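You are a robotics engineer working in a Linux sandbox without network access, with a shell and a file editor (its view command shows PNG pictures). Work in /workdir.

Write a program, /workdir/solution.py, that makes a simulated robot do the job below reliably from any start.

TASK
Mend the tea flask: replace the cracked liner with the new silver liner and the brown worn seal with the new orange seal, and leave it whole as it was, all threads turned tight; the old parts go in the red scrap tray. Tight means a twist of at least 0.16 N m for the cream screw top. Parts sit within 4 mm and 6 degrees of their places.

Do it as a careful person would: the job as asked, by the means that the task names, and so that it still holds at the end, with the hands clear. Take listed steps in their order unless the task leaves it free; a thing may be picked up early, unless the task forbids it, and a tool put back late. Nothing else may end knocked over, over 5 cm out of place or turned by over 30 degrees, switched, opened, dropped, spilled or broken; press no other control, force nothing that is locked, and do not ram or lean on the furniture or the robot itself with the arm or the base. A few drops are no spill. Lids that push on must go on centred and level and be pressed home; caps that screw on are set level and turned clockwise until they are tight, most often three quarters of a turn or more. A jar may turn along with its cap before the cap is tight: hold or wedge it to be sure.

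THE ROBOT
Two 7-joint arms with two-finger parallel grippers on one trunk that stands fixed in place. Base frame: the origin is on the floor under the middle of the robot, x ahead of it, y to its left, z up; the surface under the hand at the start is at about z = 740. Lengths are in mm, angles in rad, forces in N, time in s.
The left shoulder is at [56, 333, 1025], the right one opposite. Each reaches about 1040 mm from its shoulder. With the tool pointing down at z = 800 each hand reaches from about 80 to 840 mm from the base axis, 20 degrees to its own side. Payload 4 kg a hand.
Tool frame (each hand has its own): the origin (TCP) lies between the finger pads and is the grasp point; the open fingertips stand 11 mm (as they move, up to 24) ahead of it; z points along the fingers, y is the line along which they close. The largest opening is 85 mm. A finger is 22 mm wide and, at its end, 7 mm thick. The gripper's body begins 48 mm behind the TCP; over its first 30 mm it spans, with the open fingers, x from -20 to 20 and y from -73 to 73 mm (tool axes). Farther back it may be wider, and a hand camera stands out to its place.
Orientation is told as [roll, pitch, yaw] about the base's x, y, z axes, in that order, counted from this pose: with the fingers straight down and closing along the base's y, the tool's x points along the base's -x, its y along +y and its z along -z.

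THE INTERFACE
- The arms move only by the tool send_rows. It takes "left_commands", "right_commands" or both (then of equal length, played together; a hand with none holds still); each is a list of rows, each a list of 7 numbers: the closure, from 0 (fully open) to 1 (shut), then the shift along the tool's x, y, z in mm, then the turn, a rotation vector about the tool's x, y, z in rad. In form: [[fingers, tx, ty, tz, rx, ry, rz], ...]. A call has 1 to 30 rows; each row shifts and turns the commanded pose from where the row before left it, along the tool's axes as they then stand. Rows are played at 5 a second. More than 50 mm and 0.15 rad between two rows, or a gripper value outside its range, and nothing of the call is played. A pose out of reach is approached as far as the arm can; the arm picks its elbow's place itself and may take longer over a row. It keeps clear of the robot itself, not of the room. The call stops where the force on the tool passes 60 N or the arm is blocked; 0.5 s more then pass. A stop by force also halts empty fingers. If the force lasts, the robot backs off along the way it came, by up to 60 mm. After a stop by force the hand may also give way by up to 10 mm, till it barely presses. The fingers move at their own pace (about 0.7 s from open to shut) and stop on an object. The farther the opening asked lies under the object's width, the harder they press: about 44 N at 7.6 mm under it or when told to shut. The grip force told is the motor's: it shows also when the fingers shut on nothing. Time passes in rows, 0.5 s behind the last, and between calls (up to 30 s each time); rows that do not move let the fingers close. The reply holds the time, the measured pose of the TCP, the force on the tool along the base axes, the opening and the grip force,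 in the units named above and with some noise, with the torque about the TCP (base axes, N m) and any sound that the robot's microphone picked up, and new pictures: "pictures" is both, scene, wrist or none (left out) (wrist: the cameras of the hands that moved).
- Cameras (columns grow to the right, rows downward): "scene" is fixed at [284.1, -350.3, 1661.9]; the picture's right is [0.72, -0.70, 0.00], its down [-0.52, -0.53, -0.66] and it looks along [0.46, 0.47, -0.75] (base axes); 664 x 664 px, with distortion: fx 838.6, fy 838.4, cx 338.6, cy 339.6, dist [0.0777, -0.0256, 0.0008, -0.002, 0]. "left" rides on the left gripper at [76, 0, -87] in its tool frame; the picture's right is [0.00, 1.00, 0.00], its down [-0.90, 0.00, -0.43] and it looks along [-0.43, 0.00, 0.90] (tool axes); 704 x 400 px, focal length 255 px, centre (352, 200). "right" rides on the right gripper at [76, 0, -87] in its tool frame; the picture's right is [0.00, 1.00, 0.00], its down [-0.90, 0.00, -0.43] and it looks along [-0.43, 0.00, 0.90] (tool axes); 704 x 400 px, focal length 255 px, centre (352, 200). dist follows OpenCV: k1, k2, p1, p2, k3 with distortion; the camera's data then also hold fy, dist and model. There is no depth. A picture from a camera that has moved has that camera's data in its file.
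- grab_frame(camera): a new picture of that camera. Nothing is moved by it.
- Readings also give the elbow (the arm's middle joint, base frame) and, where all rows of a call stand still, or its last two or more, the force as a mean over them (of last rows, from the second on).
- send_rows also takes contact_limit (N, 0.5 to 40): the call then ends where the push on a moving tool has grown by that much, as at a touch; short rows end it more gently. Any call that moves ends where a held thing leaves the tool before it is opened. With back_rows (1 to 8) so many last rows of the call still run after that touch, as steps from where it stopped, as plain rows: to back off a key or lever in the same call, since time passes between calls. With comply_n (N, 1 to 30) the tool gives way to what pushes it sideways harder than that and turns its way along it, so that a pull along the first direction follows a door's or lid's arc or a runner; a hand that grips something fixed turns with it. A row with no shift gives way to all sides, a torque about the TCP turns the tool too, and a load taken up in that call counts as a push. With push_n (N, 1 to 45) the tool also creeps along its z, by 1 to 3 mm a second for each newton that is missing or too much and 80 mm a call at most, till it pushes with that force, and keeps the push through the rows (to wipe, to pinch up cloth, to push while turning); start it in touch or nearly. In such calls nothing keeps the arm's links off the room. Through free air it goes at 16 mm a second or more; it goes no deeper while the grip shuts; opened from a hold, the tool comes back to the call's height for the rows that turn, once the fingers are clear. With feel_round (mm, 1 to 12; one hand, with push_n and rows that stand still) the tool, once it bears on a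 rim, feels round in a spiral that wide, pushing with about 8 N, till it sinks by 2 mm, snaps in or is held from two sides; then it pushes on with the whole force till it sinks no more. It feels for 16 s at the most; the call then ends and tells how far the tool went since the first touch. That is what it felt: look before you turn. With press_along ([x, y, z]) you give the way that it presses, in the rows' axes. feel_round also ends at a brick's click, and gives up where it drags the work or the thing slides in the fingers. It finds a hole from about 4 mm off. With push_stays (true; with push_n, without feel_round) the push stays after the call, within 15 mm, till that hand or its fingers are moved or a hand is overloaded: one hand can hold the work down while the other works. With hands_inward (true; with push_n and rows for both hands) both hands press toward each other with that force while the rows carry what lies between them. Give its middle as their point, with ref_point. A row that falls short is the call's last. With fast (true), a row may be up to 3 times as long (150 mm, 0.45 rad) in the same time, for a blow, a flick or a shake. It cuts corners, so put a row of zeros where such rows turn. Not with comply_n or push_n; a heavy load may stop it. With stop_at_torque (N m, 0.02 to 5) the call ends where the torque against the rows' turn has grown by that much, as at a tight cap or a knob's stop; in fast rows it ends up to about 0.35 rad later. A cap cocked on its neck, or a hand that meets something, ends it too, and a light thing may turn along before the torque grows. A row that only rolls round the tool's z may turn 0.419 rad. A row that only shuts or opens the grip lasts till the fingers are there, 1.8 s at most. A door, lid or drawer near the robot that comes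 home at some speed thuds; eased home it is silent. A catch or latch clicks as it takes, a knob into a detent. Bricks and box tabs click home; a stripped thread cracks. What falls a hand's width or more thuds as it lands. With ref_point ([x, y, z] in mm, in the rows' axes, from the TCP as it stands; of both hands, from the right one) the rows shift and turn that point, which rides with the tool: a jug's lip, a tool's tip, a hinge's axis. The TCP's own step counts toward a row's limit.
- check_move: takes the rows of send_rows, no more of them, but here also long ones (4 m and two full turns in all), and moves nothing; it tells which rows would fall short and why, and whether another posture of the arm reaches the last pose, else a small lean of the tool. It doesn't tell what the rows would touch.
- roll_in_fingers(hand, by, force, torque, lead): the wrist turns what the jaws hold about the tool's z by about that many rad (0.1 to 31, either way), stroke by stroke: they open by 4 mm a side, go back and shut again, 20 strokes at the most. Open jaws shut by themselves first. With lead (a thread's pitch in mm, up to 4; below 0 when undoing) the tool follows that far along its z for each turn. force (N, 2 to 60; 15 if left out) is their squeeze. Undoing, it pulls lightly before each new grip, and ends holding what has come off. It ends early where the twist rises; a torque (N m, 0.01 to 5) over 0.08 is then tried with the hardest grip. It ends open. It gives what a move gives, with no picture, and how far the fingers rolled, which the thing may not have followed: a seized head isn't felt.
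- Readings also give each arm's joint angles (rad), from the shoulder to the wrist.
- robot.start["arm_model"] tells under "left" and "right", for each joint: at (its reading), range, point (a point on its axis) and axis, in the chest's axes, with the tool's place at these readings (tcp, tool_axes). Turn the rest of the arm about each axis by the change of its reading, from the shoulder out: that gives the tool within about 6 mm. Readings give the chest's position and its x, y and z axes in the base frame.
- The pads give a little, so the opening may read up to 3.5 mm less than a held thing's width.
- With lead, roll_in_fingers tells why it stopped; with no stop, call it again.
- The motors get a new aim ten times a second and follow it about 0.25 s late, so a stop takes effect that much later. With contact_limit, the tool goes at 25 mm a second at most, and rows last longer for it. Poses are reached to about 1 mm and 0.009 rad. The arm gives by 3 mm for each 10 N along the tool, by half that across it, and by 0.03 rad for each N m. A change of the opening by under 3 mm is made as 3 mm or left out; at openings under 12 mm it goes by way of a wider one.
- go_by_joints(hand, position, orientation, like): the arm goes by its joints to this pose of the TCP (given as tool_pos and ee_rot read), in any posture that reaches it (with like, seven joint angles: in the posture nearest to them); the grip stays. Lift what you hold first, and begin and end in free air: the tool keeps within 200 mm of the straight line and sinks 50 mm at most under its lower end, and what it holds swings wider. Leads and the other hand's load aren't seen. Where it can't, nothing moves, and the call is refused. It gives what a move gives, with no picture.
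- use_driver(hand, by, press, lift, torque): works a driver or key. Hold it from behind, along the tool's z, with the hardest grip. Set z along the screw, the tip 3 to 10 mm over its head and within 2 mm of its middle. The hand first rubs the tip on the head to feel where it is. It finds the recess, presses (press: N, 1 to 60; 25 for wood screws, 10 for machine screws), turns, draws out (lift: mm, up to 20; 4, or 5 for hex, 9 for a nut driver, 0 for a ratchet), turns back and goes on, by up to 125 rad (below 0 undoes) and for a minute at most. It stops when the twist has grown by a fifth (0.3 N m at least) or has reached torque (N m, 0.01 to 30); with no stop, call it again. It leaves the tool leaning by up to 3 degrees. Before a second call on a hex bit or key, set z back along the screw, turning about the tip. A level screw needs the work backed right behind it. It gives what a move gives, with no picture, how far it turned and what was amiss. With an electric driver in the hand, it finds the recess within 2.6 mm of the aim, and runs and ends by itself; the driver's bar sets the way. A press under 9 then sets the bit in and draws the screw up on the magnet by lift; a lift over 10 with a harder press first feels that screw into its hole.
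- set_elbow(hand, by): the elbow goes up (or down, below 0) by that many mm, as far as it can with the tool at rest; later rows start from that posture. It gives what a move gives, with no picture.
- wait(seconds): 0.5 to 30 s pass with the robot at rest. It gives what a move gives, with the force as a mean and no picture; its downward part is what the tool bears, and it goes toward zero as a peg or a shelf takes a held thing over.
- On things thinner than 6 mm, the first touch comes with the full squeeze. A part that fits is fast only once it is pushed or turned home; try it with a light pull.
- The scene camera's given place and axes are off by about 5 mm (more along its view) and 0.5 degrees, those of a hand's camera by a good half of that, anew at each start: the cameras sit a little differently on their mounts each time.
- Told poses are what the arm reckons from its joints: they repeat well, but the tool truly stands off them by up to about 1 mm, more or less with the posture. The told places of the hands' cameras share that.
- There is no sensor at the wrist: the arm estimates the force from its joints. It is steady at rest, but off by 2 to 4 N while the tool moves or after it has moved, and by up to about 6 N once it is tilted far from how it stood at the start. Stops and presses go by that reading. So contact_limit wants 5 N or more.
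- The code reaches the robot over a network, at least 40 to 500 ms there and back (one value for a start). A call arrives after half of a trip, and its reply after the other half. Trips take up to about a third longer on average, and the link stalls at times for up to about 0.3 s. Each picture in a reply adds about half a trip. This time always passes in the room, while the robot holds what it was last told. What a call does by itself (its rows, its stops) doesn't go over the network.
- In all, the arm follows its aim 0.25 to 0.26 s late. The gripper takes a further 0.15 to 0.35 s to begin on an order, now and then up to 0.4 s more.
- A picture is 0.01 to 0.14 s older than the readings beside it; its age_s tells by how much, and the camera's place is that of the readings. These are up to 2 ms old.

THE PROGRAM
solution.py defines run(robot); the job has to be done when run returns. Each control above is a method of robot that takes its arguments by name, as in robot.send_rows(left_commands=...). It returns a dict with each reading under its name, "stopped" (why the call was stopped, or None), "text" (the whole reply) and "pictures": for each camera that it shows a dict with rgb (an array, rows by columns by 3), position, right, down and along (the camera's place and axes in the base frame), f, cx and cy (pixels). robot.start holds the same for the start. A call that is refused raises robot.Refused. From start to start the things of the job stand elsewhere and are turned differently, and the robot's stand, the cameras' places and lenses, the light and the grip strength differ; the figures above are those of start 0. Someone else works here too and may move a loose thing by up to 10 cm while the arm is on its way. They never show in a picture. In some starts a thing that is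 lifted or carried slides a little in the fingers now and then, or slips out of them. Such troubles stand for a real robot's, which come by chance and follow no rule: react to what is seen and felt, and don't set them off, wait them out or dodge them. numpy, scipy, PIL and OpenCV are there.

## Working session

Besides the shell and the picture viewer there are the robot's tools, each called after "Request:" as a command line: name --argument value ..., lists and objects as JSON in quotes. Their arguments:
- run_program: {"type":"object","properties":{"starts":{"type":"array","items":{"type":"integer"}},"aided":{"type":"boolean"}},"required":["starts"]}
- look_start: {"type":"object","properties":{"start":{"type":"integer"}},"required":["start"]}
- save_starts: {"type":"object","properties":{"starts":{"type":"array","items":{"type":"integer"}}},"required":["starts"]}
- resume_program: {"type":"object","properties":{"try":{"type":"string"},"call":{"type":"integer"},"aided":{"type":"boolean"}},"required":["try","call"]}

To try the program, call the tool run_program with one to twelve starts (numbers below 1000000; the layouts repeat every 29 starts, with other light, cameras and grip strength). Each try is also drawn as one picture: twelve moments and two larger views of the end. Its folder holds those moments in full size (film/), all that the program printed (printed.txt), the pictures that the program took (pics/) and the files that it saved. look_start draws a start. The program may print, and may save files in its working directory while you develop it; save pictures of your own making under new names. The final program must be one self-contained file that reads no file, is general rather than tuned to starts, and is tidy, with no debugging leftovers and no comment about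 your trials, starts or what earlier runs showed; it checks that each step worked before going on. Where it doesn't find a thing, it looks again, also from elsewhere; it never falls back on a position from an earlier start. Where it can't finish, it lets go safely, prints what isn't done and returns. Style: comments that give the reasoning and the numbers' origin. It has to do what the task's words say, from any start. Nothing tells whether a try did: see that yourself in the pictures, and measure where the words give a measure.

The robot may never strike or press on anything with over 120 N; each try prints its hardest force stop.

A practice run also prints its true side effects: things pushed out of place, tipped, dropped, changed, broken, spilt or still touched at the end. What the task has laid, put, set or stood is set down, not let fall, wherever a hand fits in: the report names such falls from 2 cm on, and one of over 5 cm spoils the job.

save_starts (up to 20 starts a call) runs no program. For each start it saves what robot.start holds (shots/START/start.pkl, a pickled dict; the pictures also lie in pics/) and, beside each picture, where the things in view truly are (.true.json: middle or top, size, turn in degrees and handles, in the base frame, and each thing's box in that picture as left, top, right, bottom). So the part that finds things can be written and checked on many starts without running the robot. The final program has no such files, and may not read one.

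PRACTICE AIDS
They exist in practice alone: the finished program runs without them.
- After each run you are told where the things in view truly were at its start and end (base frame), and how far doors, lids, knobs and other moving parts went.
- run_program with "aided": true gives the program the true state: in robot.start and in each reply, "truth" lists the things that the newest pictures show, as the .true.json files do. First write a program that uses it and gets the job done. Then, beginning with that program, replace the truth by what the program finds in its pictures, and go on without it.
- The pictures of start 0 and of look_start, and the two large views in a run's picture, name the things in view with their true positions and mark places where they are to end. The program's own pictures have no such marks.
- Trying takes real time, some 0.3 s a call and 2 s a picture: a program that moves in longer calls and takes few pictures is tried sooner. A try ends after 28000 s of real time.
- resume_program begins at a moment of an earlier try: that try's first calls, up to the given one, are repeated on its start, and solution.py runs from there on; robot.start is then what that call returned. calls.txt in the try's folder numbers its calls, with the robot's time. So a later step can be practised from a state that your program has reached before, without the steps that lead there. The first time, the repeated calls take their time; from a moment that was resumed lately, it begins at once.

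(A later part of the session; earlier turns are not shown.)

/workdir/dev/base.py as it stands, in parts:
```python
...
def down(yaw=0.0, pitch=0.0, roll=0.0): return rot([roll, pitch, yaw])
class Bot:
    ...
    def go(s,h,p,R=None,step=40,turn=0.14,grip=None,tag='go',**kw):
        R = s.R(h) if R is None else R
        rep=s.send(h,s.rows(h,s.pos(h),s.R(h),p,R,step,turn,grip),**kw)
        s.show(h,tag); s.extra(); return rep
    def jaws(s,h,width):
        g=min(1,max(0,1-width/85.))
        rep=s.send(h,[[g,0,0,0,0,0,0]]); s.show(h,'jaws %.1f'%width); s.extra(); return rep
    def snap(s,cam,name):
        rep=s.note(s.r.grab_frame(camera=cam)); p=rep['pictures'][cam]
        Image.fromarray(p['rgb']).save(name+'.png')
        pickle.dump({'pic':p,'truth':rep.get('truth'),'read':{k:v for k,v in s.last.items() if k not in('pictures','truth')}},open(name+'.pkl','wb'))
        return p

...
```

```bash
cd /workdir; cat > dev/layouts.py <<'EOF'
import json,glob,numpy as np,cv2,math,pickle
def layout(k):
    T={}
    for f in glob.glob(f'/workdir/shots/{k}/pics/*.true.json'):
        for t in json.load(open(f))['things']: T[t['name']]=t
    return T
if __name__=='__main__':
    S=0.28
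    tiles=[]
    for k in range(29):
        T=layout(k); im=np.full((200,330,3),255,np.uint8)
        def P(x,y): return (int((750-y)*S),int((950-x)*S))
        for n,t in T.items():
            c=t.get('centre',t.get('top')); a=math.radians(t['yaw']); s=t['size']
            col={'scrap':(0,0,255),'new orange seal':(0,140,255),'new silver liner':(120,120,120)}.get(n,(120,120,0))
            if n in('scrap','teal tea flask') or t.get('tilt',0)>10:
                pts=[P(c[0]+math.cos(a)*i*s[0]/2-math.sin(a)*j*s[1]/2,c[1]+math.sin(a)*i*s[0]/2+math.cos(a)*j*s[1]/2) for i,j in((1,1),(1,-1),(-1,-1),(-1,1))]
                cv2.polylines(im,[np.array(pts)],True,col,1)
            else: cv2.circle(im,P(*c[:2]),int(s[0]/2*S),col,1)
        cv2.circle(im,P(420,80),3,(0,0,0),-1)
        cv2.line(im,P(290,750),P(290,-400),(0,0,0))
        cv2.putText(im,str(k),(3,15),0,0.5,(0,0,0)); cv2.rectangle(im,(0,0),(329,199),(0,0,0))
        tiles.append(im)
        f=T.get('teal flask cup');l=T.get('new silver liner');se=T.get('new orange seal');tr=T.get('scrap')
        st=pickle.load(open(f'/workdir/shots/{k}/start.pkl','rb'))
        print(k,f and f['centre'][:2],T.get('teal tea flask',{}).get('yaw'),'L',l and (l['centre'],l['tilt'],l['yaw'],l['size']),'S',se and se['centre'],'T',tr and (tr['top'],tr['yaw']),sorted(set(T)-{'teal flask cup','new silver liner','new orange seal','scrap','teal tea flask','cream screw top'}), st['left_tool_pos'],st['right_tool_pos'])
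    tiles.append(np.full((200,330,3),255,np.uint8))
    M=np.vstack([np.hstack(tiles[i*5:i*5+5]) for i in range(6)])
    cv2.imwrite('/tmp/lay.png',M)
EOF
python3 dev/layouts.py
```

```text
0 [668.0, 260.0] -89.0 L ([636.0, 442.0, 829.0], 0, 170.0, [76.0, 76.0, 160.0]) S [703.0, 546.0, 756.0] T ([699.0, -73.0, 753.0], -92.0) [] [431.5, 330.4, 1122.8] [375.0, -27.9, 1095.2]
1 [672.0, 29.0] -95.0 L ([642.0, 198.0, 829.0], 0, 149.0, [76.0, 76.0, 160.0]) S [613.0, 302.0, 756.0] T ([687.0, -203.0, 753.0], -90.0) [] [439.7, 136.7, 1137.3] [343.0, -154.0, 1185.1]
2 [689.0, 371.0] -100.0 L ([555.0, 404.0, 829.0], 0, 47.0, [76.0, 76.0, 160.0]) S [505.0, 618.0, 756.0] T ([634.0, -14.0, 753.0], -90.0) ['red scrap tray'] [334.4, 314.9, 1187.4] [376.2, -4.6, 1094.6]
3 [592.0, 120.0] -40.0 L ([375.0, 359.0, 777.0], 90, 90.0, [76.0, 76.0, 160.0]) S [682.0, 299.0, 756.0] T ([616.0, -232.0, 753.0], -90.0) [] [298.7, 585.9, 1167.6] [341.9, -156.0, 1164.4]
4 [629.0, 34.0] -43.0 L ([647.0, 314.0, 829.0], 0, -143.0, [76.0, 76.0, 160.0]) S [677.0, 183.0, 756.0] T ([654.0, -193.0, 753.0], -90.0) [] [360.1, 108.9, 1184.4] [348.0, -143.1, 1208.3]
5 [672.0, 277.0] -65.0 L ([757.0, 464.0, 829.0], 0, -121.0, [76.0, 76.0, 160.0]) S [643.0, 478.0, 756.0] T ([691.0, 35.0, 753.0], -124.0) [] [391.0, 378.0, 1147.7] [458.9, -27.4, 1146.3]
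6 [664.0, 177.0] -49.0 L ([712.0, 350.0, 829.0], 0, 55.0, [76.0, 76.0, 160.0]) S [712.0, 503.0, 756.0] T ([655.0, -185.0, 753.0], -90.0) [] [386.8, 249.4, 1120.8] [366.2, -85.4, 1169.1]
7 [701.0, 216.0] -50.0 L ([484.0, 454.0, 777.0], 90, 95.0, [76.0, 76.0, 160.0]) S [758.0, 425.0, 756.0] T ([727.0, -144.0, 753.0], -92.0) [] [371.8, 269.1, 1165.2] [365.8, -88.4, 1174.7]
8 [609.0, 190.0] -113.0 L ([592.0, 629.0, 829.0], 0, -81.0, [76.0, 76.0, 160.0]) S [644.0, 501.0, 756.0] T ([613.0, -69.0, 753.0], -94.0) ['red scrap tray'] [395.2, 235.8, 1140.5] [374.0, -45.1, 1133.5]
9 [607.0, 425.0] -125.0 L ([396.0, 595.0, 778.0], 90, -88.0, [76.0, 76.0, 160.0]) S [632.0, 597.0, 756.0] T ([671.0, 193.0, 753.0], 78.0) ['red scrap tray'] [360.7, 541.7, 1118.2] [452.5, 83.3, 1095.2]
10 [597.0, 176.0] -117.0 L ([593.0, 357.0, 829.0], 0, -57.0, [76.0, 76.0, 160.0]) S [588.0, 472.0, 756.0] T ([656.0, -117.0, 753.0], -91.0) [] [315.3, 206.8, 1221.9] [368.0, -77.3, 1178.1]
11 [655.0, 186.0] -71.0 L ([625.0, 360.0, 829.0], 0, -14.0, [76.0, 76.0, 160.0]) S [533.0, 344.0, 756.0] T ([717.0, -226.0, 753.0], -85.0) [] [395.6, 232.9, 1182.8] [446.7, -107.4, 1120.6]
12 [602.0, 197.0] -98.0 L ([717.0, 460.0, 829.0], 0, -176.0, [76.0, 76.0, 160.0]) S [613.0, 357.0, 756.0] T ([660.0, -186.0, 753.0], -90.0) [] [359.9, 286.3, 1153.9] [362.3, -102.3, 1156.5]
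13 [709.0, 409.0] -54.0 L ([772.0, 611.0, 829.0], 0, -140.0, [76.0, 76.0, 160.0]) S [589.0, 490.0, 756.0] T ([640.0, -52.0, 753.0], -97.0) [] [335.7, 426.4, 1175.3] [375.5, 13.8, 1224.4]
14 [675.0, 101.0] -103.0 L ([765.0, 330.0, 829.0], 0, 2.0, [76.0, 76.0, 160.0]) S [659.0, 432.0, 756.0] T ([752.0, -145.0, 753.0], -89.0) [] [399.5, 227.8, 1135.5] [343.1, -154.8, 1172.3]
15 [643.0, 361.0] -66.0 L ([729.0, 569.0, 829.0], 0, 176.0, [76.0, 76.0, 160.0]) S [629.0, 548.0, 756.0] T ([609.0, -98.0, 753.0], -95.0) ['red scrap tray'] [407.1, 359.8, 1119.9] [375.7, -19.6, 1128.0]
16 [710.0, 150.0] -96.0 L ([640.0, 293.0, 829.0], 0, 72.0, [76.0, 76.0, 160.0]) S [738.0, 274.0, 756.0] T ([705.0, -103.0, 753.0], -90.0) ['red scrap tray'] [387.6, 247.0, 1186.8] [432.2, -154.9, 1095.0]
17 [683.0, 256.0] -91.0 L ([605.0, 419.0, 829.0], 0, -79.0, [76.0, 76.0, 160.0]) S [729.0, 422.0, 756.0] T ([646.0, -91.0, 753.0], -91.0) [] [389.7, 244.5, 1141.8] [370.5, -67.2, 1135.2]
18 [597.0, 324.0] -48.0 L ([716.0, 576.0, 829.0], 0, -6.0, [76.0, 76.0, 160.0]) S [604.0, 608.0, 756.0] T ([677.0, -89.0, 753.0], -89.0) [] [416.8, 348.6, 1137.1] [375.6, -23.3, 1095.1]
19 [695.0, 146.0] -109.0 L ([688.0, 292.0, 829.0], 0, 40.0, [76.0, 76.0, 160.0]) S [546.0, 501.0, 756.0] T ([693.0, -80.0, 753.0], -87.0) [] [406.4, 214.9, 1139.1] [369.2, -75.8, 1178.6]
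20 [669.0, 266.0] -53.0 L ([639.0, 512.0, 829.0], 0, -62.0, [76.0, 76.0, 160.0]) S [647.0, 383.0, 756.0] T ([655.0, -85.0, 753.0], -90.0) [] [406.6, 361.7, 1133.7] [367.9, -76.2, 1176.8]
21 [581.0, 59.0] -106.0 L ([705.0, 423.0, 829.0], 0, -55.0, [76.0, 76.0, 160.0]) S [664.0, 260.0, 756.0] T ([627.0, -220.0, 753.0], -91.0) ['red scrap tray'] [356.9, 118.6, 1156.8] [413.9, -200.4, 1135.2]
22 [680.0, 296.0] -68.0 L ([784.0, 482.0, 829.0], 0, 150.0, [76.0, 76.0, 160.0]) S [609.0, 462.0, 756.0] T ([746.0, -95.0, 753.0], -89.0) [] [475.6, 401.9, 1128.3] [371.5, -62.7, 1171.1]
23 [571.0, 205.0] -123.0 L ([620.0, 379.0, 829.0], 0, -141.0, [76.0, 76.0, 160.0]) S [438.0, 383.0, 756.0] T ([573.0, -255.0, 753.0], -90.0) [] [365.3, 279.2, 1206.0] [365.3, -90.2, 1139.0]
24 [659.0, 326.0] -108.0 L ([732.0, 557.0, 829.0], 0, 82.0, [76.0, 76.0, 160.0]) S [558.0, 439.0, 756.0] T ([629.0, -87.0, 753.0], -96.0) [] [317.7, 333.3, 1201.4] [375.2, -18.7, 1223.7]
25 [683.0, 344.0] -60.0 L ([743.0, 529.0, 829.0], 0, 172.0, [76.0, 76.0, 160.0]) S [584.0, 523.0, 756.0] T ([678.0, -85.0, 753.0], -93.0) [] [450.2, 417.4, 1126.4] [372.9, -44.1, 1095.4]
26 [621.0, 321.0] -101.0 L ([568.0, 477.0, 829.0], 0, -147.0, [76.0, 76.0, 160.0]) S [727.0, 619.0, 756.0] T ([668.0, -86.0, 753.0], -88.0) [] [376.9, 390.7, 1172.0] [376.1, 10.9, 1095.7]
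27 [652.0, 287.0] -64.0 L ([677.0, 586.0, 829.0], 0, -152.0, [76.0, 76.0, 160.0]) S [562.0, 452.0, 756.0] T ([719.0, -51.0, 753.0], -88.0) [] [423.1, 340.8, 1117.2] [459.5, -4.9, 1144.3]
28 [702.0, 127.0] -66.0 L ([752.0, 313.0, 829.0], 0, -67.0, [76.0, 76.0, 160.0]) S [657.0, 468.0, 756.0] T ([693.0, -89.0, 753.0], -93.0) ['red scrap tray'] [400.7, 226.0, 1140.9] [442.0, -125.7, 1095.7]
```

View /tmp/lay.png

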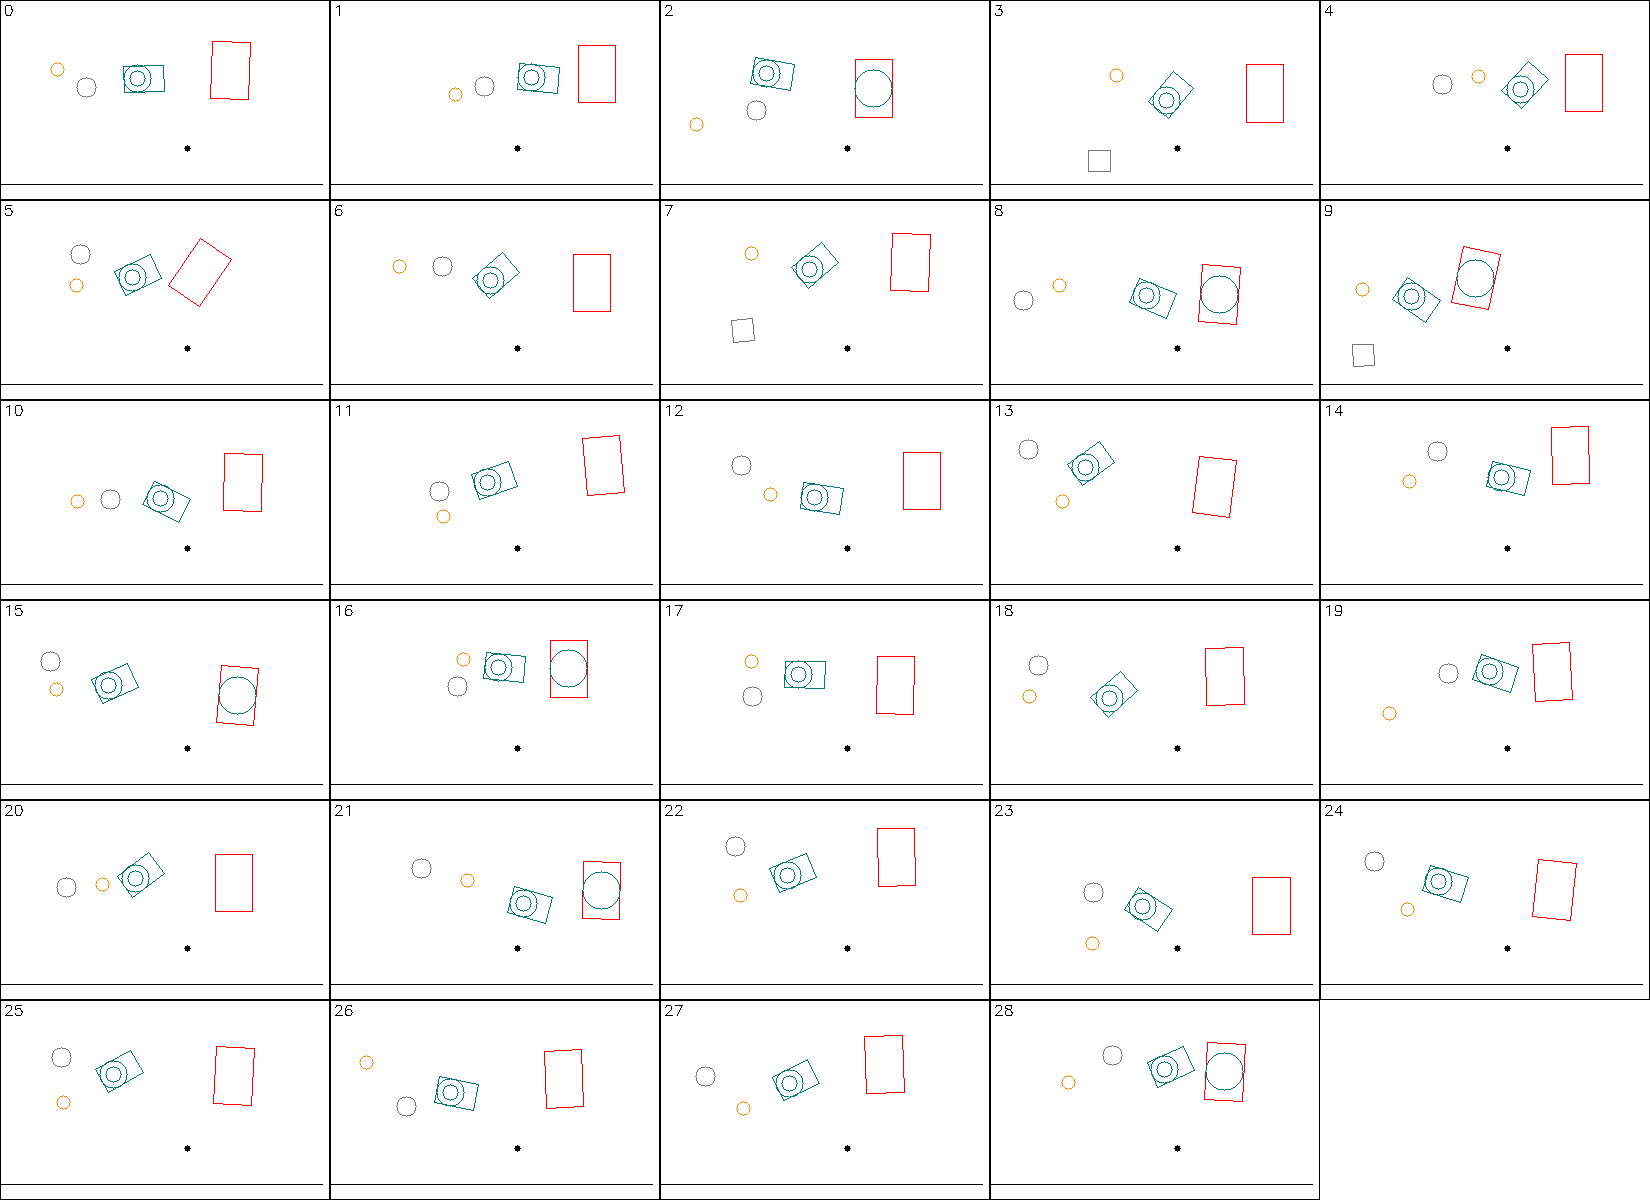

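```bash
cd /workdir; cat > solution.py <<'EOF'
import sys, os
sys.path.insert(0,'/workdir/dev')
from base import *
from kin import *
def run(robot):
    b=Bot(robot)
    W=np.array([420.0,80.3]); Y=1.5
    R=down(Y)
    P=np.array([640,130.])
    b.go('left',[*P,1020],R)
    b.go('left',[*P,920])
    b.go('left',[*P,895],step=5,contact_limit=6)
    b.jaws('left',70); b.tr('cracked')
    b.go('left',[*P,1000])
    b.snap('left','c0')
    L=np.array([636,442.])
    b.go('left',[*L,1000],down(2.4))
    b.snap('left','c1')
    b.go('left',[*L,749+132+22],step=20)
    b.snap('left','c2')
    b.jaws('left',0); b.tr('silver')
    b.go('left',[*L,1040],step=30)
    b.snap('left','c3')
    b.go('left',[*W,1040],R); b.tr('silver')
    b.snap('left','c4')
    b.snap('right','c5')
    b.go('left',[*W,890],step=5,contact_limit=6); b.tr('silver')
    b.jaws('left',70); b.tr('silver')
    b.go('left',[*W,980])
    b.snap('left','c6')
    P=np.array([410,540.])
    b.go('left',[*P,980],down(2.2))
    b.go('left',[*P,778.5])
    b.jaws('left',0); b.tr('collar')
    b.go('left',[*P,980])
    b.go('left',[*W,980],R)
    b.go('left',[*W,950],R)
    b.go('left',[*W,895],step=4,contact_limit=6); b.tr('collar','silver')
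    b.jaws('left',75); b.tr('collar')
    b.go('left',[*W,980])
    b.snap('left','c7')
    S=np.array([703,546.])
    R2=down(2.6); u=R2[:,1][:2]
    b.go('left',[*(S+u*18.3),900],R2); b.jaws('left',24)
    b.snap('left','c8')
    b.go('left',[*(S+u*18.3),800])
    b.go('left',[*(S+u*18.3),763+17],step=5,contact_limit=6)
    b.jaws('left',0); b.tr('orange')
    b.go('left',[*(S+u*18.3),860]); b.tr('orange')
    b.snap('left','c9')
    b.go('left',[550,400,970]); u=R[:,1][:2]
    b.go('left',[*(W+u*18.3),970],R); b.tr('orange')
    b.go('left',[*(W+u*18.3),945],R)
    b.snap('left','c10')
    b.go('left',[*(W+u*18.3),915],step=3,contact_limit=6); b.tr('orange')
    b.jaws('left',22); b.tr('orange')
    b.go('left',[*(W+u*18.3),980]); b.tr('orange','silver','collar','tea flask')
    b.snap('left','c11')
    b.snap('right','c12')
    b.jaws('left',85)
    b.go('left',[400,301,980],down(2.2)); b.snap('left','c13'); b.tr('cream','stopper','cup')
EOF
```

```text
(no output)
```

Request:
resume_program --try "018_start0" --call 122 --aided true

```text
start 0: the program ran to its end; ended at 277 s after 50 calls; force stops 0; side effects: fl jacket is still touched; picture: runs/019_start0/film.png
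truly, at the start (base frame, mm): teal tea flask middle [668.0, 236.0, 811.0], turned -89.0 degrees; new silver liner middle [636.0, 442.0, 829.0], turned 170.0 degrees; new orange seal middle [703.0, 546.0, 756.0], turned -133.0 degrees; teal flask cup middle [668.0, 260.0, 947.0], turned -89.0 degrees; cream screw top middle [668.0, 260.0, 903.0], turned -89.0 degrees; scrap top [699.0, -73.0, 753.0], turned -92.0 degrees
truly, at the end (base frame, mm): teal tea flask middle [419.0, 55.0, 802.0], turned -90.0 degrees; new silver liner middle [454.0, 223.0, 820.0], turned 123.0 degrees; black collar middle [420.0, 80.0, 899.0], turned -87.0 degrees; new orange seal middle [417.0, 79.0, 921.0], turned 160.0 degrees; teal flask cup middle [370.0, 419.0, 763.0], turned -44.0 degrees; cream screw top middle [397.0, 306.0, 782.0], turned 20.0 degrees; black stopper middle [397.0, 306.0, 822.0], turned 20.0 degrees; cracked liner middle [420.0, 81.0, 826.0], turned -85.0 degrees; brown worn seal middle [658.0, -47.0, 760.0], turned -87.0 degrees; scrap top [699.0, -74.0, 753.0], turned -92.0 degrees; red scrap tray middle [699.0, -74.0, 764.0], turned -92.0 degrees; grey painted board middle [712.0, 231.0, 744.0], turned -92.0 degrees
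6, 0.5] T=[-0.23, -0.3, -0.05] w=13.3 g=44.0 stop=None
       T new orange seal [704.0, 545.0, 837.0] [51.0, 51.0, 14.0] yaw -135.0 tilt 0 [829.0, 844.0]
[264.2] go left p=[549.9, 399.4, 971.7] r=[-0.004, -0.007, 2.602] F=[1.3, -0.6, -0.6] T=[-0.22, -0.02, 0.03] w=13.3 g=44.3 stop=None
[266.8] go left p=[401.9, 81.0, 970.6] r=[0.003, -0.005, 1.503] F=[-0.1, -0.6, 0.1] T=[0.02, -0.06, 0.08] w=13.3 g=43.5 stop=None
       T new orange seal [420.0, 79.0, 944.0] [51.0, 51.0, 14.0] yaw 162.0 tilt 0 [937.0, 951.0]
[267.9] go left p=[401.9, 81.4, 951.2] r=[-0.004, -0.009, 1.504] F=[-2.3, 1.5, 13.1] T=[0.01, -0.11, 0.19] w=13.3 g=43.9 stop=None
[269.4] go left p=[402.9, 81.4, 950.7] r=[0.002, -0.007, 1.505] F=[-0.8, 0.0, 2.6] T=[-0.05, 0.04, 0.12] w=13.3 g=43.3 stop=stopped in row 3 (left hand): the force on the tool changed by as much as was asked; the commanded pose now lies on the row's line, as far along as the tool got
     | stopped in row 3 (left hand): the force on the tool changed by as much as was asked; the commanded pose now lies on the row's line, as far along as the tool got
       T new orange seal [421.0, 80.0, 925.0] [51.0, 51.0, 14.0] yaw 163.0 tilt 2 [917.0, 933.0]
[270.7] jaws 22.0 left p=[402.2, 81.5, 951.0] r=[0.002, -0.007, 1.505] F=[-0.7, -0.9, 0.5] T=[-0.04, 0.03, 0.12] w=22.0 g=0.0 stop=None
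       T new orange seal [418.0, 79.0, 921.0] [51.0, 51.0, 14.0] yaw 161.0 tilt 22 [904.0, 938.0]
[271.7] go left p=[400.9, 81.6, 980.0] r=[0.002, -0.007, 1.505] F=[0.4, -1.9, 0.2] T=[0.04, 0.14, 0.19] w=22.0 g=0.1 stop=None
       T new orange seal [417.0, 79.0, 921.0] [51.0, 51.0, 14.0] yaw 160.0 tilt 23 [904.0, 938.0]
       T new silver liner [454.0, 223.0, 820.0] [76.0, 76.0, 160.0] yaw 123.0 tilt 0 [740.0, 900.0]
       T black collar [420.0, 80.0, 899.0] [90.0, 90.0, 28.0] yaw -87.0 tilt 23 [863.0, 935.0]
       T teal tea flask [419.0, 55.0, 802.0] [142.0, 94.0, 125.0] yaw -90.0 tilt 0 [740.0, 865.0]
[274.3] jaws 85.0 left p=[401.2, 82.0, 979.5] r=[0.001, -0.007, 1.499] F=[0.9, -1.5, 0.1] T=[0.06, 0.16, 0.2] w=85.2 g=0.0 stop=None
[276.4] go left p=[400.3, 301.2, 978.7] r=[0.004, 0.007, 2.192] F=[1.7, -1.3, 0.1] T=[-0.04, 0.04, -0.03] w=85.2 g=0.1 stop=None
       T cream screw top [397.0, 306.0, 782.0] [101.0, 101.0, 85.0] yaw 20.0 tilt 0 [740.0, 825.0]
       T black stopper [397.0, 306.0, 822.0] [38.0, 38.0, 34.0] yaw 20.0 tilt 0 [805.0, 839.0]
       T teal flask cup [370.0, 419.0, 763.0] [58.0, 58.0, 46.0] yaw -44.0 tilt 0 [740.0, 786.0]
```

```bash
cd /workdir; head -48 runs/019_start0/printed.txt | cut -c1-230; tail -32 runs/018_start0/calls.txt | cut -c1-200; sed -n 120,130p runs/019_start0/calls.txt | cut -c1-200
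```

```text
[206.9] go left p=[640.3, 130.9, 1020.1] r=[0.002, 0.004, 1.505] F=[-0.9, -1.0, -0.3] T=[-0.08, -0.39, 0.05] w=0.0 g=35.3 stop=None
[208.3] go left p=[640.2, 130.4, 920.5] r=[0.002, 0.004, 1.505] F=[-0.7, -0.7, -0.5] T=[-0.02, -0.34, 0.09] w=0.0 g=35.0 stop=None
[210.2] go left p=[641.0, 130.6, 895.4] r=[0.002, 0.004, 1.505] F=[-0.1, 0.1, 1.4] T=[-0.17, -0.24, -0.18] w=0.0 g=35.2 stop=None
[211.8] jaws 70.0 left p=[640.9, 130.5, 895.7] r=[0.002, 0.003, 1.503] F=[-0.1, 0.1, 1.5] T=[-0.17, -0.24, -0.17] w=70.5 g=0.2 stop=None
       T cracked liner [422.0, 80.0, 826.0] [76.0, 76.0, 160.0] yaw -90.0 tilt 0 [746.0, 906.0]
[213.2] go left p=[640.1, 130.9, 1001.5] r=[0.0, 0.004, 1.505] F=[-1.0, -3.0, 3.0] T=[0.13, -0.27, -0.03] w=70.9 g=0.0 stop=None
[216.2] go left p=[635.8, 443.1, 1000.4] r=[-0.003, 0.006, 2.398] F=[-0.1, -1.0, 0.0] T=[-0.25, 0.03, 0.07] w=70.5 g=0.0 stop=None
[218.4] go left p=[635.7, 442.0, 902.8] r=[0.0, 0.004, 2.403] F=[-0.5, -0.8, 0.3] T=[-0.1, -0.14, 0.2] w=70.5 g=0.0 stop=None
[220.7] jaws 0.0 left p=[635.8, 442.1, 903.3] r=[0.0, 0.004, 2.403] F=[-0.5, -0.6, 0.3] T=[-0.13, -0.16, 0.2] w=42.0 g=43.1 stop=None
       T new silver liner [636.0, 442.0, 829.0] [76.0, 76.0, 160.0] yaw 170.0 tilt 0 [749.0, 909.0]
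[222.6] go left p=[634.9, 442.8, 1040.1] r=[0.0, 0.004, 2.403] F=[-0.7, -1.8, -0.4] T=[0.04, -0.13, -0.03] w=42.0 g=43.0 stop=None
[226.0] go left p=[420.7, 81.4, 1040.8] r=[-0.005, -0.009, 1.499] F=[1.9, 0.8, 1.3] T=[0.35, -0.16, -0.11] w=42.0 g=44.0 stop=None
       T new silver liner [423.0, 106.0, 972.0] [76.0, 76.0, 160.0] yaw 122.0 tilt 27 [876.0, 1067.0]
[228.8] go left p=[420.7, 82.3, 1017.8] r=[0.003, -0.002, 1.501] F=[0.8, 0.4, 1.3] T=[0.37, 0.11, 0.11] w=42.4 g=43.7 stop=stopped in row 7 (left hand): the force on the tool changed by as much as was asked; the commanded pose now
     | stopped in row 7 (left hand): the force on the tool changed by as much as was asked; the commanded pose now lies on the row's line, as far along as the tool got
       T new silver liner [422.0, 112.0, 951.0] [76.0, 76.0, 160.0] yaw 124.0 tilt 34 [855.0, 1047.0]
[230.3] jaws 70.0 left p=[420.8, 80.9, 1018.0] r=[-0.003, 0.003, 1.501] F=[-0.2, 1.0, 1.2] T=[-0.15, -0.01, 0.14] w=70.5 g=0.1 stop=None
     | heard: thud
       T new silver liner [456.0, 211.0, 823.0] [76.0, 76.0, 160.0] yaw 125.0 tilt 9 [736.0, 909.0]
[231.3] go left p=[419.4, 80.5, 979.9] r=[-0.002, 0.003, 1.501] F=[1.4, 0.9, -0.7] T=[-0.26, 0.0, 0.29] w=70.5 g=0.1 stop=None
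[235.1] go left p=[408.8, 539.8, 980.9] r=[-0.003, -0.002, 2.202] F=[-0.2, -1.9, 0.4] T=[-0.04, -0.25, 0.2] w=70.5 g=0.0 stop=None
[237.1] go left p=[408.2, 540.5, 779.1] r=[-0.004, -0.002, 2.201] F=[0.8, -1.0, 0.6] T=[-0.13, -0.17, -0.07] w=70.5 g=0.1 stop=None
[239.1] jaws 0.0 left p=[408.2, 540.4, 779.5] r=[-0.004, -0.002, 2.201] F=[0.3, -1.0, 0.4] T=[-0.15, -0.22, -0.05] w=54.9 g=43.2 stop=None
       T black collar [409.0, 538.0, 754.0] [90.0, 90.0, 28.0] yaw -50.0 tilt 0 [740.0, 768.0]
[241.1] go left p=[409.2, 539.7, 981.1] r=[-0.003, -0.002, 2.203] F=[-1.2, -1.6, -0.8] T=[0.04, -0.17, 0.15] w=54.9 g=43.8 stop=None
[244.3] go left p=[419.6, 79.3, 979.7] r=[0.0, 0.002, 1.504] F=[-0.8, -0.7, 0.0] T=[-0.27, -0.11, 0.0] w=54.9 g=43.5 stop=None
[245.4] go left p=[419.3, 80.2, 949.1] r=[0.0, 0.002, 1.504] F=[-0.5, -1.3, -0.4] T=[-0.32, -0.11, 0.09] w=54.9 g=43.2 stop=None
[247.4] go left p=[419.9, 80.2, 931.0] r=[0.0, 0.002, 1.504] F=[-1.8, -1.3, 0.9] T=[-0.12, -0.27, 0.22] w=54.9 g=43.3 stop=stopped in row 7 (left hand): the force on the tool changed by as much as was asked; the commanded pose now
     | stopped in row 7 (left hand): the force on the tool changed by as much as was asked; the commanded pose now lies on the row's line, as far along as the tool got
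       T black collar [419.0, 79.0, 906.0] [90.0, 90.0, 28.0] yaw -90.0 tilt 5 [887.0, 924.0]
       T new silver liner [454.0, 223.0, 820.0] [76.0, 76.0, 160.0] yaw 123.0 tilt 0 [740.0, 900.0]
[248.9] jaws 75.0 left p=[419.8, 80.3, 931.0] r=[0.0, 0.002, 1.504] F=[-1.8, -1.3, 1.1] T=[-0.12, -0.26, 0.22] w=75.7 g=0.1 stop=None
       T black collar [420.0, 80.0, 899.0] [90.0, 90.0, 28.0] yaw -87.0 tilt 26 [864.0, 935.0]
[250.1] go left p=[419.2, 79.8, 980.8] r=[0.0, 0.002, 1.504] F=[1.5, -4.0, 0.1] T=[0.07, 0.25, 0.15] w=75.7 g=0.0 stop=None
[254.2] go left p=[693.7, 530.0, 901.5] r=[0.001, -0.008, 2.602] F=[-0.3, -2.3, 0.3] T=[-0.01, 0.01, 0.14] w=75.7 g=0.0 stop=None
[255.8] jaws 24.0 left p=[693.6, 529.8, 901.9] r=[-0.005, -0.007, 2.602] F=[-0.7, -1.4, 0.9] T=[-0.05, -0.17, 0.15] w=24.1 g=0.2 stop=None
[257.6] go left p=[693.4, 530.4, 802.1] r=[-0.004, -0.007, 2.602] F=[1.7, -0.4, 0.9] T=[-0.27, 0.24, 0.01] w=24.1 g=0.0 stop=None
[259.3] go left p=[693.1, 530.5, 781.6] r=[-0.004, -0.007, 2.602] F=[-0.3, -0.3, 0.3] T=[-0.24, -0.18, 0.04] w=24.1 g=0.0 stop=None
[260.5] jaws 0.0 left p=[693.2, 530.4, 782.8] r=[-0.004, -0.007, 2.602] F=[-0.5, 0.0, -0.8] T=[-0.31, -0.25, 0.0] w=13.3 g=43.7 stop=None
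       T new orange seal [703.0, 546.0, 756.0] [51.0, 51.0, 14.0] yaw -135.0 tilt 0 [749.0, 763.0]
[261.7] go left p=[693.9, 530.3, 863.1] r=[-0.005, -0.007, 2.602] F=[-2.0, -0.6, 0.5] T=[-0.23, -0.3, -0.05] w=13.3 g=44.0 stop=None
       T new orange seal [704.0, 545.0, 837.0] [51.0, 51.0, 14.0] yaw -135.0 tilt 0 [829.0, 844.0]
[264.2] go left p=[549.9, 399.4, 971.7] r=[-0.004, -0.007, 2.602] F=[1.3, -0.6, -0.6] T=[-0.22, -0.02, 0.03] w=13.3 g=44.3 stop=None
[266.8] go left p=[401.9, 81.0, 970.6] r=[0.003, -0.005, 1.503] F=[-0.1, -0.6, 0.1] T=[0.02, -0.06, 0.08] w=13.3 g=43.5 stop=None
       T new orange seal [420.0, 79.0, 944.0] [51.0, 51.0, 14.0] yaw 162.0 tilt 0 [937.0, 951.0]
[267.9] go left p=[401.9, 81.4, 951.2] r=[-0.004, -0.009, 1.504] F=[-2.3, 1.5, 13.1] T=[0.01, -0.11, 0.19] w=13.3 g=43.9 stop=None
[269.4] go left p=[402.9, 81.4, 950.7] r=[0.002, -0.007, 1.505] F=[-0.8, 0.0, 2.6] T=[-0.05, 0.04, 0.12] w=13.3 g=43.3 stop=stopped in row 3 (left hand): the force on the tool changed by as much as was asked; the commanded pose no
     | stopped in row 3 (left hand): the force on the tool changed by as much as was asked; the commanded pose now lies on the row's line, as far along as the tool got
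93 161.8 s send_rows
94 164.6 s send_rows
95 166.3 s send_rows
96 167.9 s send_rows
97 169.2 s send_rows
98 171.1 s send_rows
99 173.8 s send_rows
100 173.9 s grab_frame
101 174.3 s grab_frame
102 176.0 s send_rows
103 177.9 s send_rows
104 179.2 s send_rows
105 180.4 s send_rows
106 181.6 s send_rows
107 182.9 s send_rows
108 183.0 s grab_frame
109 183.4 s grab_frame
110 186.9 s send_rows
111 188.7 s send_rows
112 190.3 s send_rows
113 191.5 s send_rows
114 192.8 s send_rows
115 192.9 s grab_frame
116 194.8 s send_rows
117 198.1 s send_rows
118 198.2 s grab_frame
119 200.1 s send_rows
120 202.1 s send_rows
121 204.3 s send_rows
122 205.6 s wait
123 205.7 s grab_frame
124 206.1 s grab_frame
120 202.2 s send_rows
121 203.6 s send_rows
122 204.8 s wait
123 206.9 s send_rows
124 208.3 s send_rows
125 210.2 s send_rows
126 211.8 s send_rows
127 213.2 s send_rows
128 213.4 s grab_frame
129 216.2 s send_rows
130 216.3 s grab_frame
```

View /workdir/runs/019_start0/film.png

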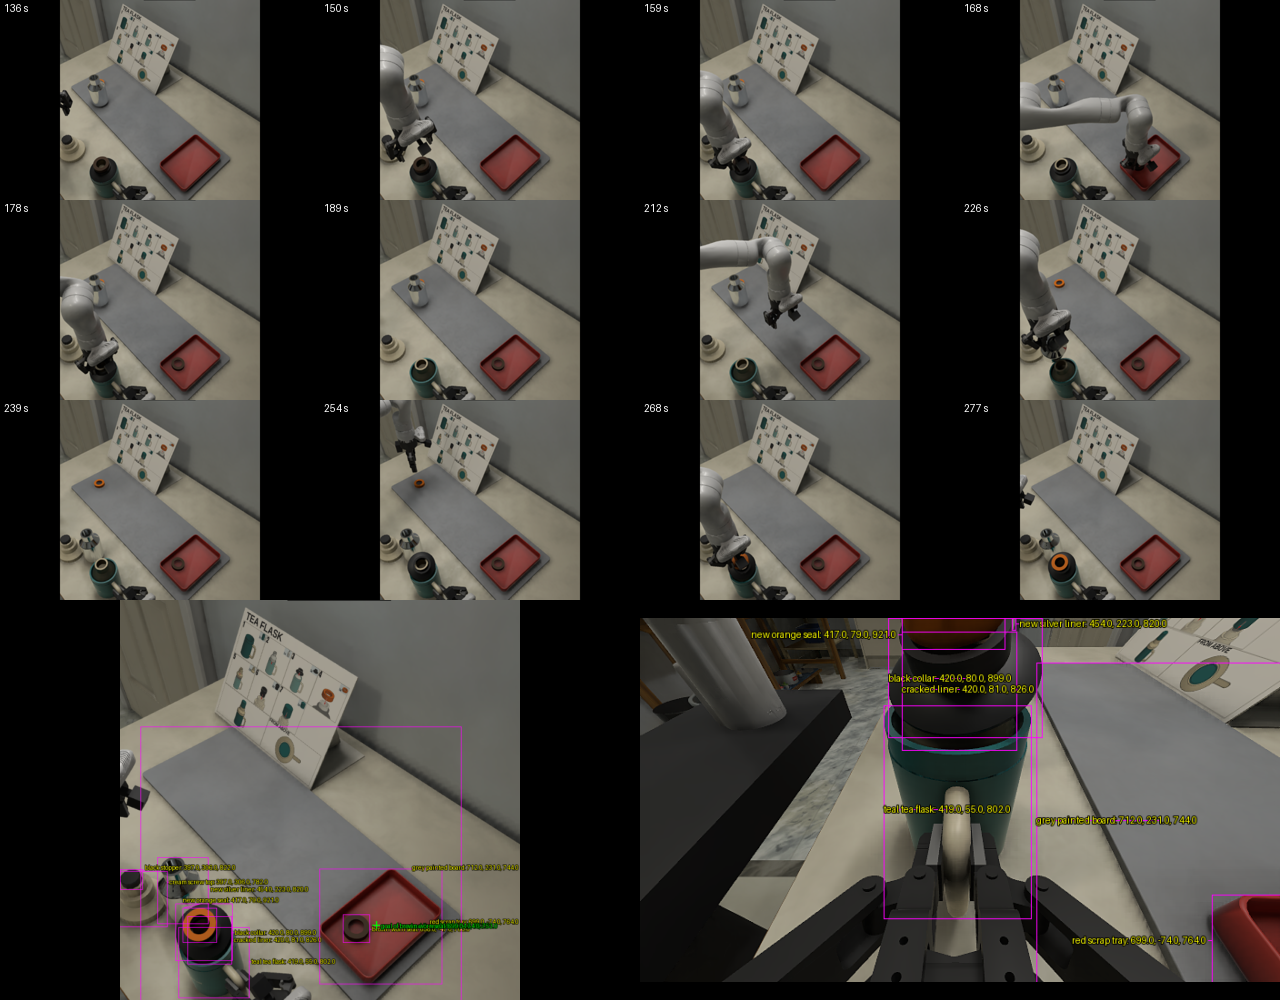

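```bash
cd /workdir; python3 - <<'EOF'
s=open('solution.py').read()
s=s.replace("""    P=np.array([640,130.])
""","""    while True:
        b.go('left',[*W,900],R,step=20); b.jaws('left',0)
        r=b.go('left',[*W,1035],step=20); b.tr('cracked')
        if not r['stopped']: break
        b.jaws('left',70)
    P=np.array([640,130.])
""")
open('solution.py','w').write(s)
EOF
```

```text
(no output)
```

Request:
resume_program --try "018_start0" --call 118 --aided true

```text
start 0: the program ran to its end; ended at 281 s after 53 calls; force stops 0; side effects: fl jacket is still touched; picture: runs/020_start0/film.png
truly, at the start (base frame, mm): teal tea flask middle [668.0, 236.0, 811.0], turned -89.0 degrees; new silver liner middle [636.0, 442.0, 829.0], turned 170.0 degrees; new orange seal middle [703.0, 546.0, 756.0], turned -133.0 degrees; teal flask cup middle [668.0, 260.0, 947.0], turned -89.0 degrees; cream screw top middle [668.0, 260.0, 903.0], turned -89.0 degrees; scrap top [699.0, -73.0, 753.0], turned -92.0 degrees
truly, at the end (base frame, mm): teal tea flask middle [420.0, 56.0, 802.0], turned -90.0 degrees; new silver liner middle [419.0, 81.0, 826.0], turned 119.0 degrees; black collar middle [420.0, 81.0, 879.0], turned -89.0 degrees; new orange seal middle [424.0, 80.0, 908.0], turned 157.0 degrees; teal flask cup middle [370.0, 419.0, 763.0], turned -44.0 degrees; cream screw top middle [400.0, 301.0, 782.0], turned 20.0 degrees; black stopper middle [400.0, 301.0, 822.0], turned 20.0 degrees; cracked liner middle [640.0, 131.0, 829.0], turned -90.0 degrees; brown worn seal middle [658.0, -47.0, 760.0], turned -87.0 degrees; scrap top [699.0, -74.0, 753.0], turned -92.0 degrees; red scrap tray middle [699.0, -74.0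, 764.0], turned -92.0 degrees; grey painted board middle [712.0, 231.0, 744.0], turned -92.0 degrees
.8] T=[0.12, 0.02, 0.0] w=13.3 g=43.5 stop=None
       T new orange seal [703.0, 546.0, 837.0] [51.0, 51.0, 14.0] yaw -133.0 tilt 1 [829.0, 844.0]
[268.5] go left p=[549.6, 399.7, 970.8] r=[-0.003, 0.002, 2.6] F=[-0.7, 0.3, -0.3] T=[-0.26, -0.15, -0.25] w=13.3 g=44.5 stop=None
[271.2] go left p=[401.8, 81.0, 969.9] r=[-0.002, -0.002, 1.504] F=[1.6, 0.2, -1.3] T=[-0.31, 0.09, 0.21] w=13.3 g=44.2 stop=None
       T new orange seal [420.0, 79.0, 947.0] [51.0, 51.0, 14.0] yaw 163.0 tilt 4 [938.0, 956.0]
[272.2] go left p=[402.1, 81.6, 947.2] r=[-0.005, -0.003, 1.504] F=[-1.1, 0.4, 6.2] T=[-0.1, -0.25, 0.05] w=13.3 g=43.6 stop=None
[273.8] go left p=[402.9, 81.6, 946.3] r=[-0.009, -0.005, 1.506] F=[0.1, -0.3, -0.6] T=[-0.08, -0.12, -0.14] w=13.3 g=43.5 stop=stopped in row 3 (left hand): the force on the tool changed by as much as was asked; the commanded pose now lies on the row's line, as far along as the tool got
     | stopped in row 3 (left hand): the force on the tool changed by as much as was asked; the commanded pose now lies on the row's line, as far along as the tool got
       T new orange seal [421.0, 80.0, 924.0] [51.0, 51.0, 14.0] yaw 163.0 tilt 5 [914.0, 933.0]
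[274.8] jaws 22.0 left p=[402.1, 81.0, 946.5] r=[-0.004, 0.002, 1.506] F=[1.5, -0.2, 0.2] T=[-0.07, 0.05, -0.13] w=22.0 g=0.1 stop=None
       T new orange seal [424.0, 80.0, 908.0] [51.0, 51.0, 14.0] yaw 157.0 tilt 18 [893.0, 923.0]
[275.8] go left p=[401.8, 82.0, 980.8] r=[-0.002, 0.0, 1.506] F=[-0.5, -2.8, -0.2] T=[0.25, -0.21, -0.12] w=22.0 g=0.1 stop=None
       T new orange seal [424.0, 80.0, 908.0] [51.0, 51.0, 14.0] yaw 157.0 tilt 18 [893.0, 923.0]
       T new silver liner [419.0, 81.0, 826.0] [76.0, 76.0, 160.0] yaw 119.0 tilt 0 [746.0, 906.0]
       T black collar [420.0, 81.0, 879.0] [90.0, 90.0, 28.0] yaw -89.0 tilt 0 [865.0, 893.0]
       T teal tea flask [420.0, 56.0, 802.0] [142.0, 94.0, 125.0] yaw -90.0 tilt 0 [740.0, 865.0]
[278.4] jaws 85.0 left p=[401.5, 81.8, 980.3] r=[0.0, -0.002, 1.504] F=[-0.3, -2.4, -0.1] T=[0.19, -0.19, -0.12] w=84.8 g=0.1 stop=None
[280.5] go left p=[400.3, 301.8, 981.0] r=[-0.002, -0.004, 2.195] F=[-1.5, -2.7, -0.7] T=[0.06, -0.55, 0.03] w=84.8 g=0.1 stop=None
       T cream screw top [400.0, 301.0, 782.0] [101.0, 101.0, 85.0] yaw 20.0 tilt 0 [740.0, 825.0]
       T black stopper [400.0, 301.0, 822.0] [38.0, 38.0, 34.0] yaw 20.0 tilt 0 [805.0, 839.0]
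       T teal flask cup [370.0, 419.0, 763.0] [58.0, 58.0, 46.0] yaw -44.0 tilt 0 [740.0, 786.0]
```

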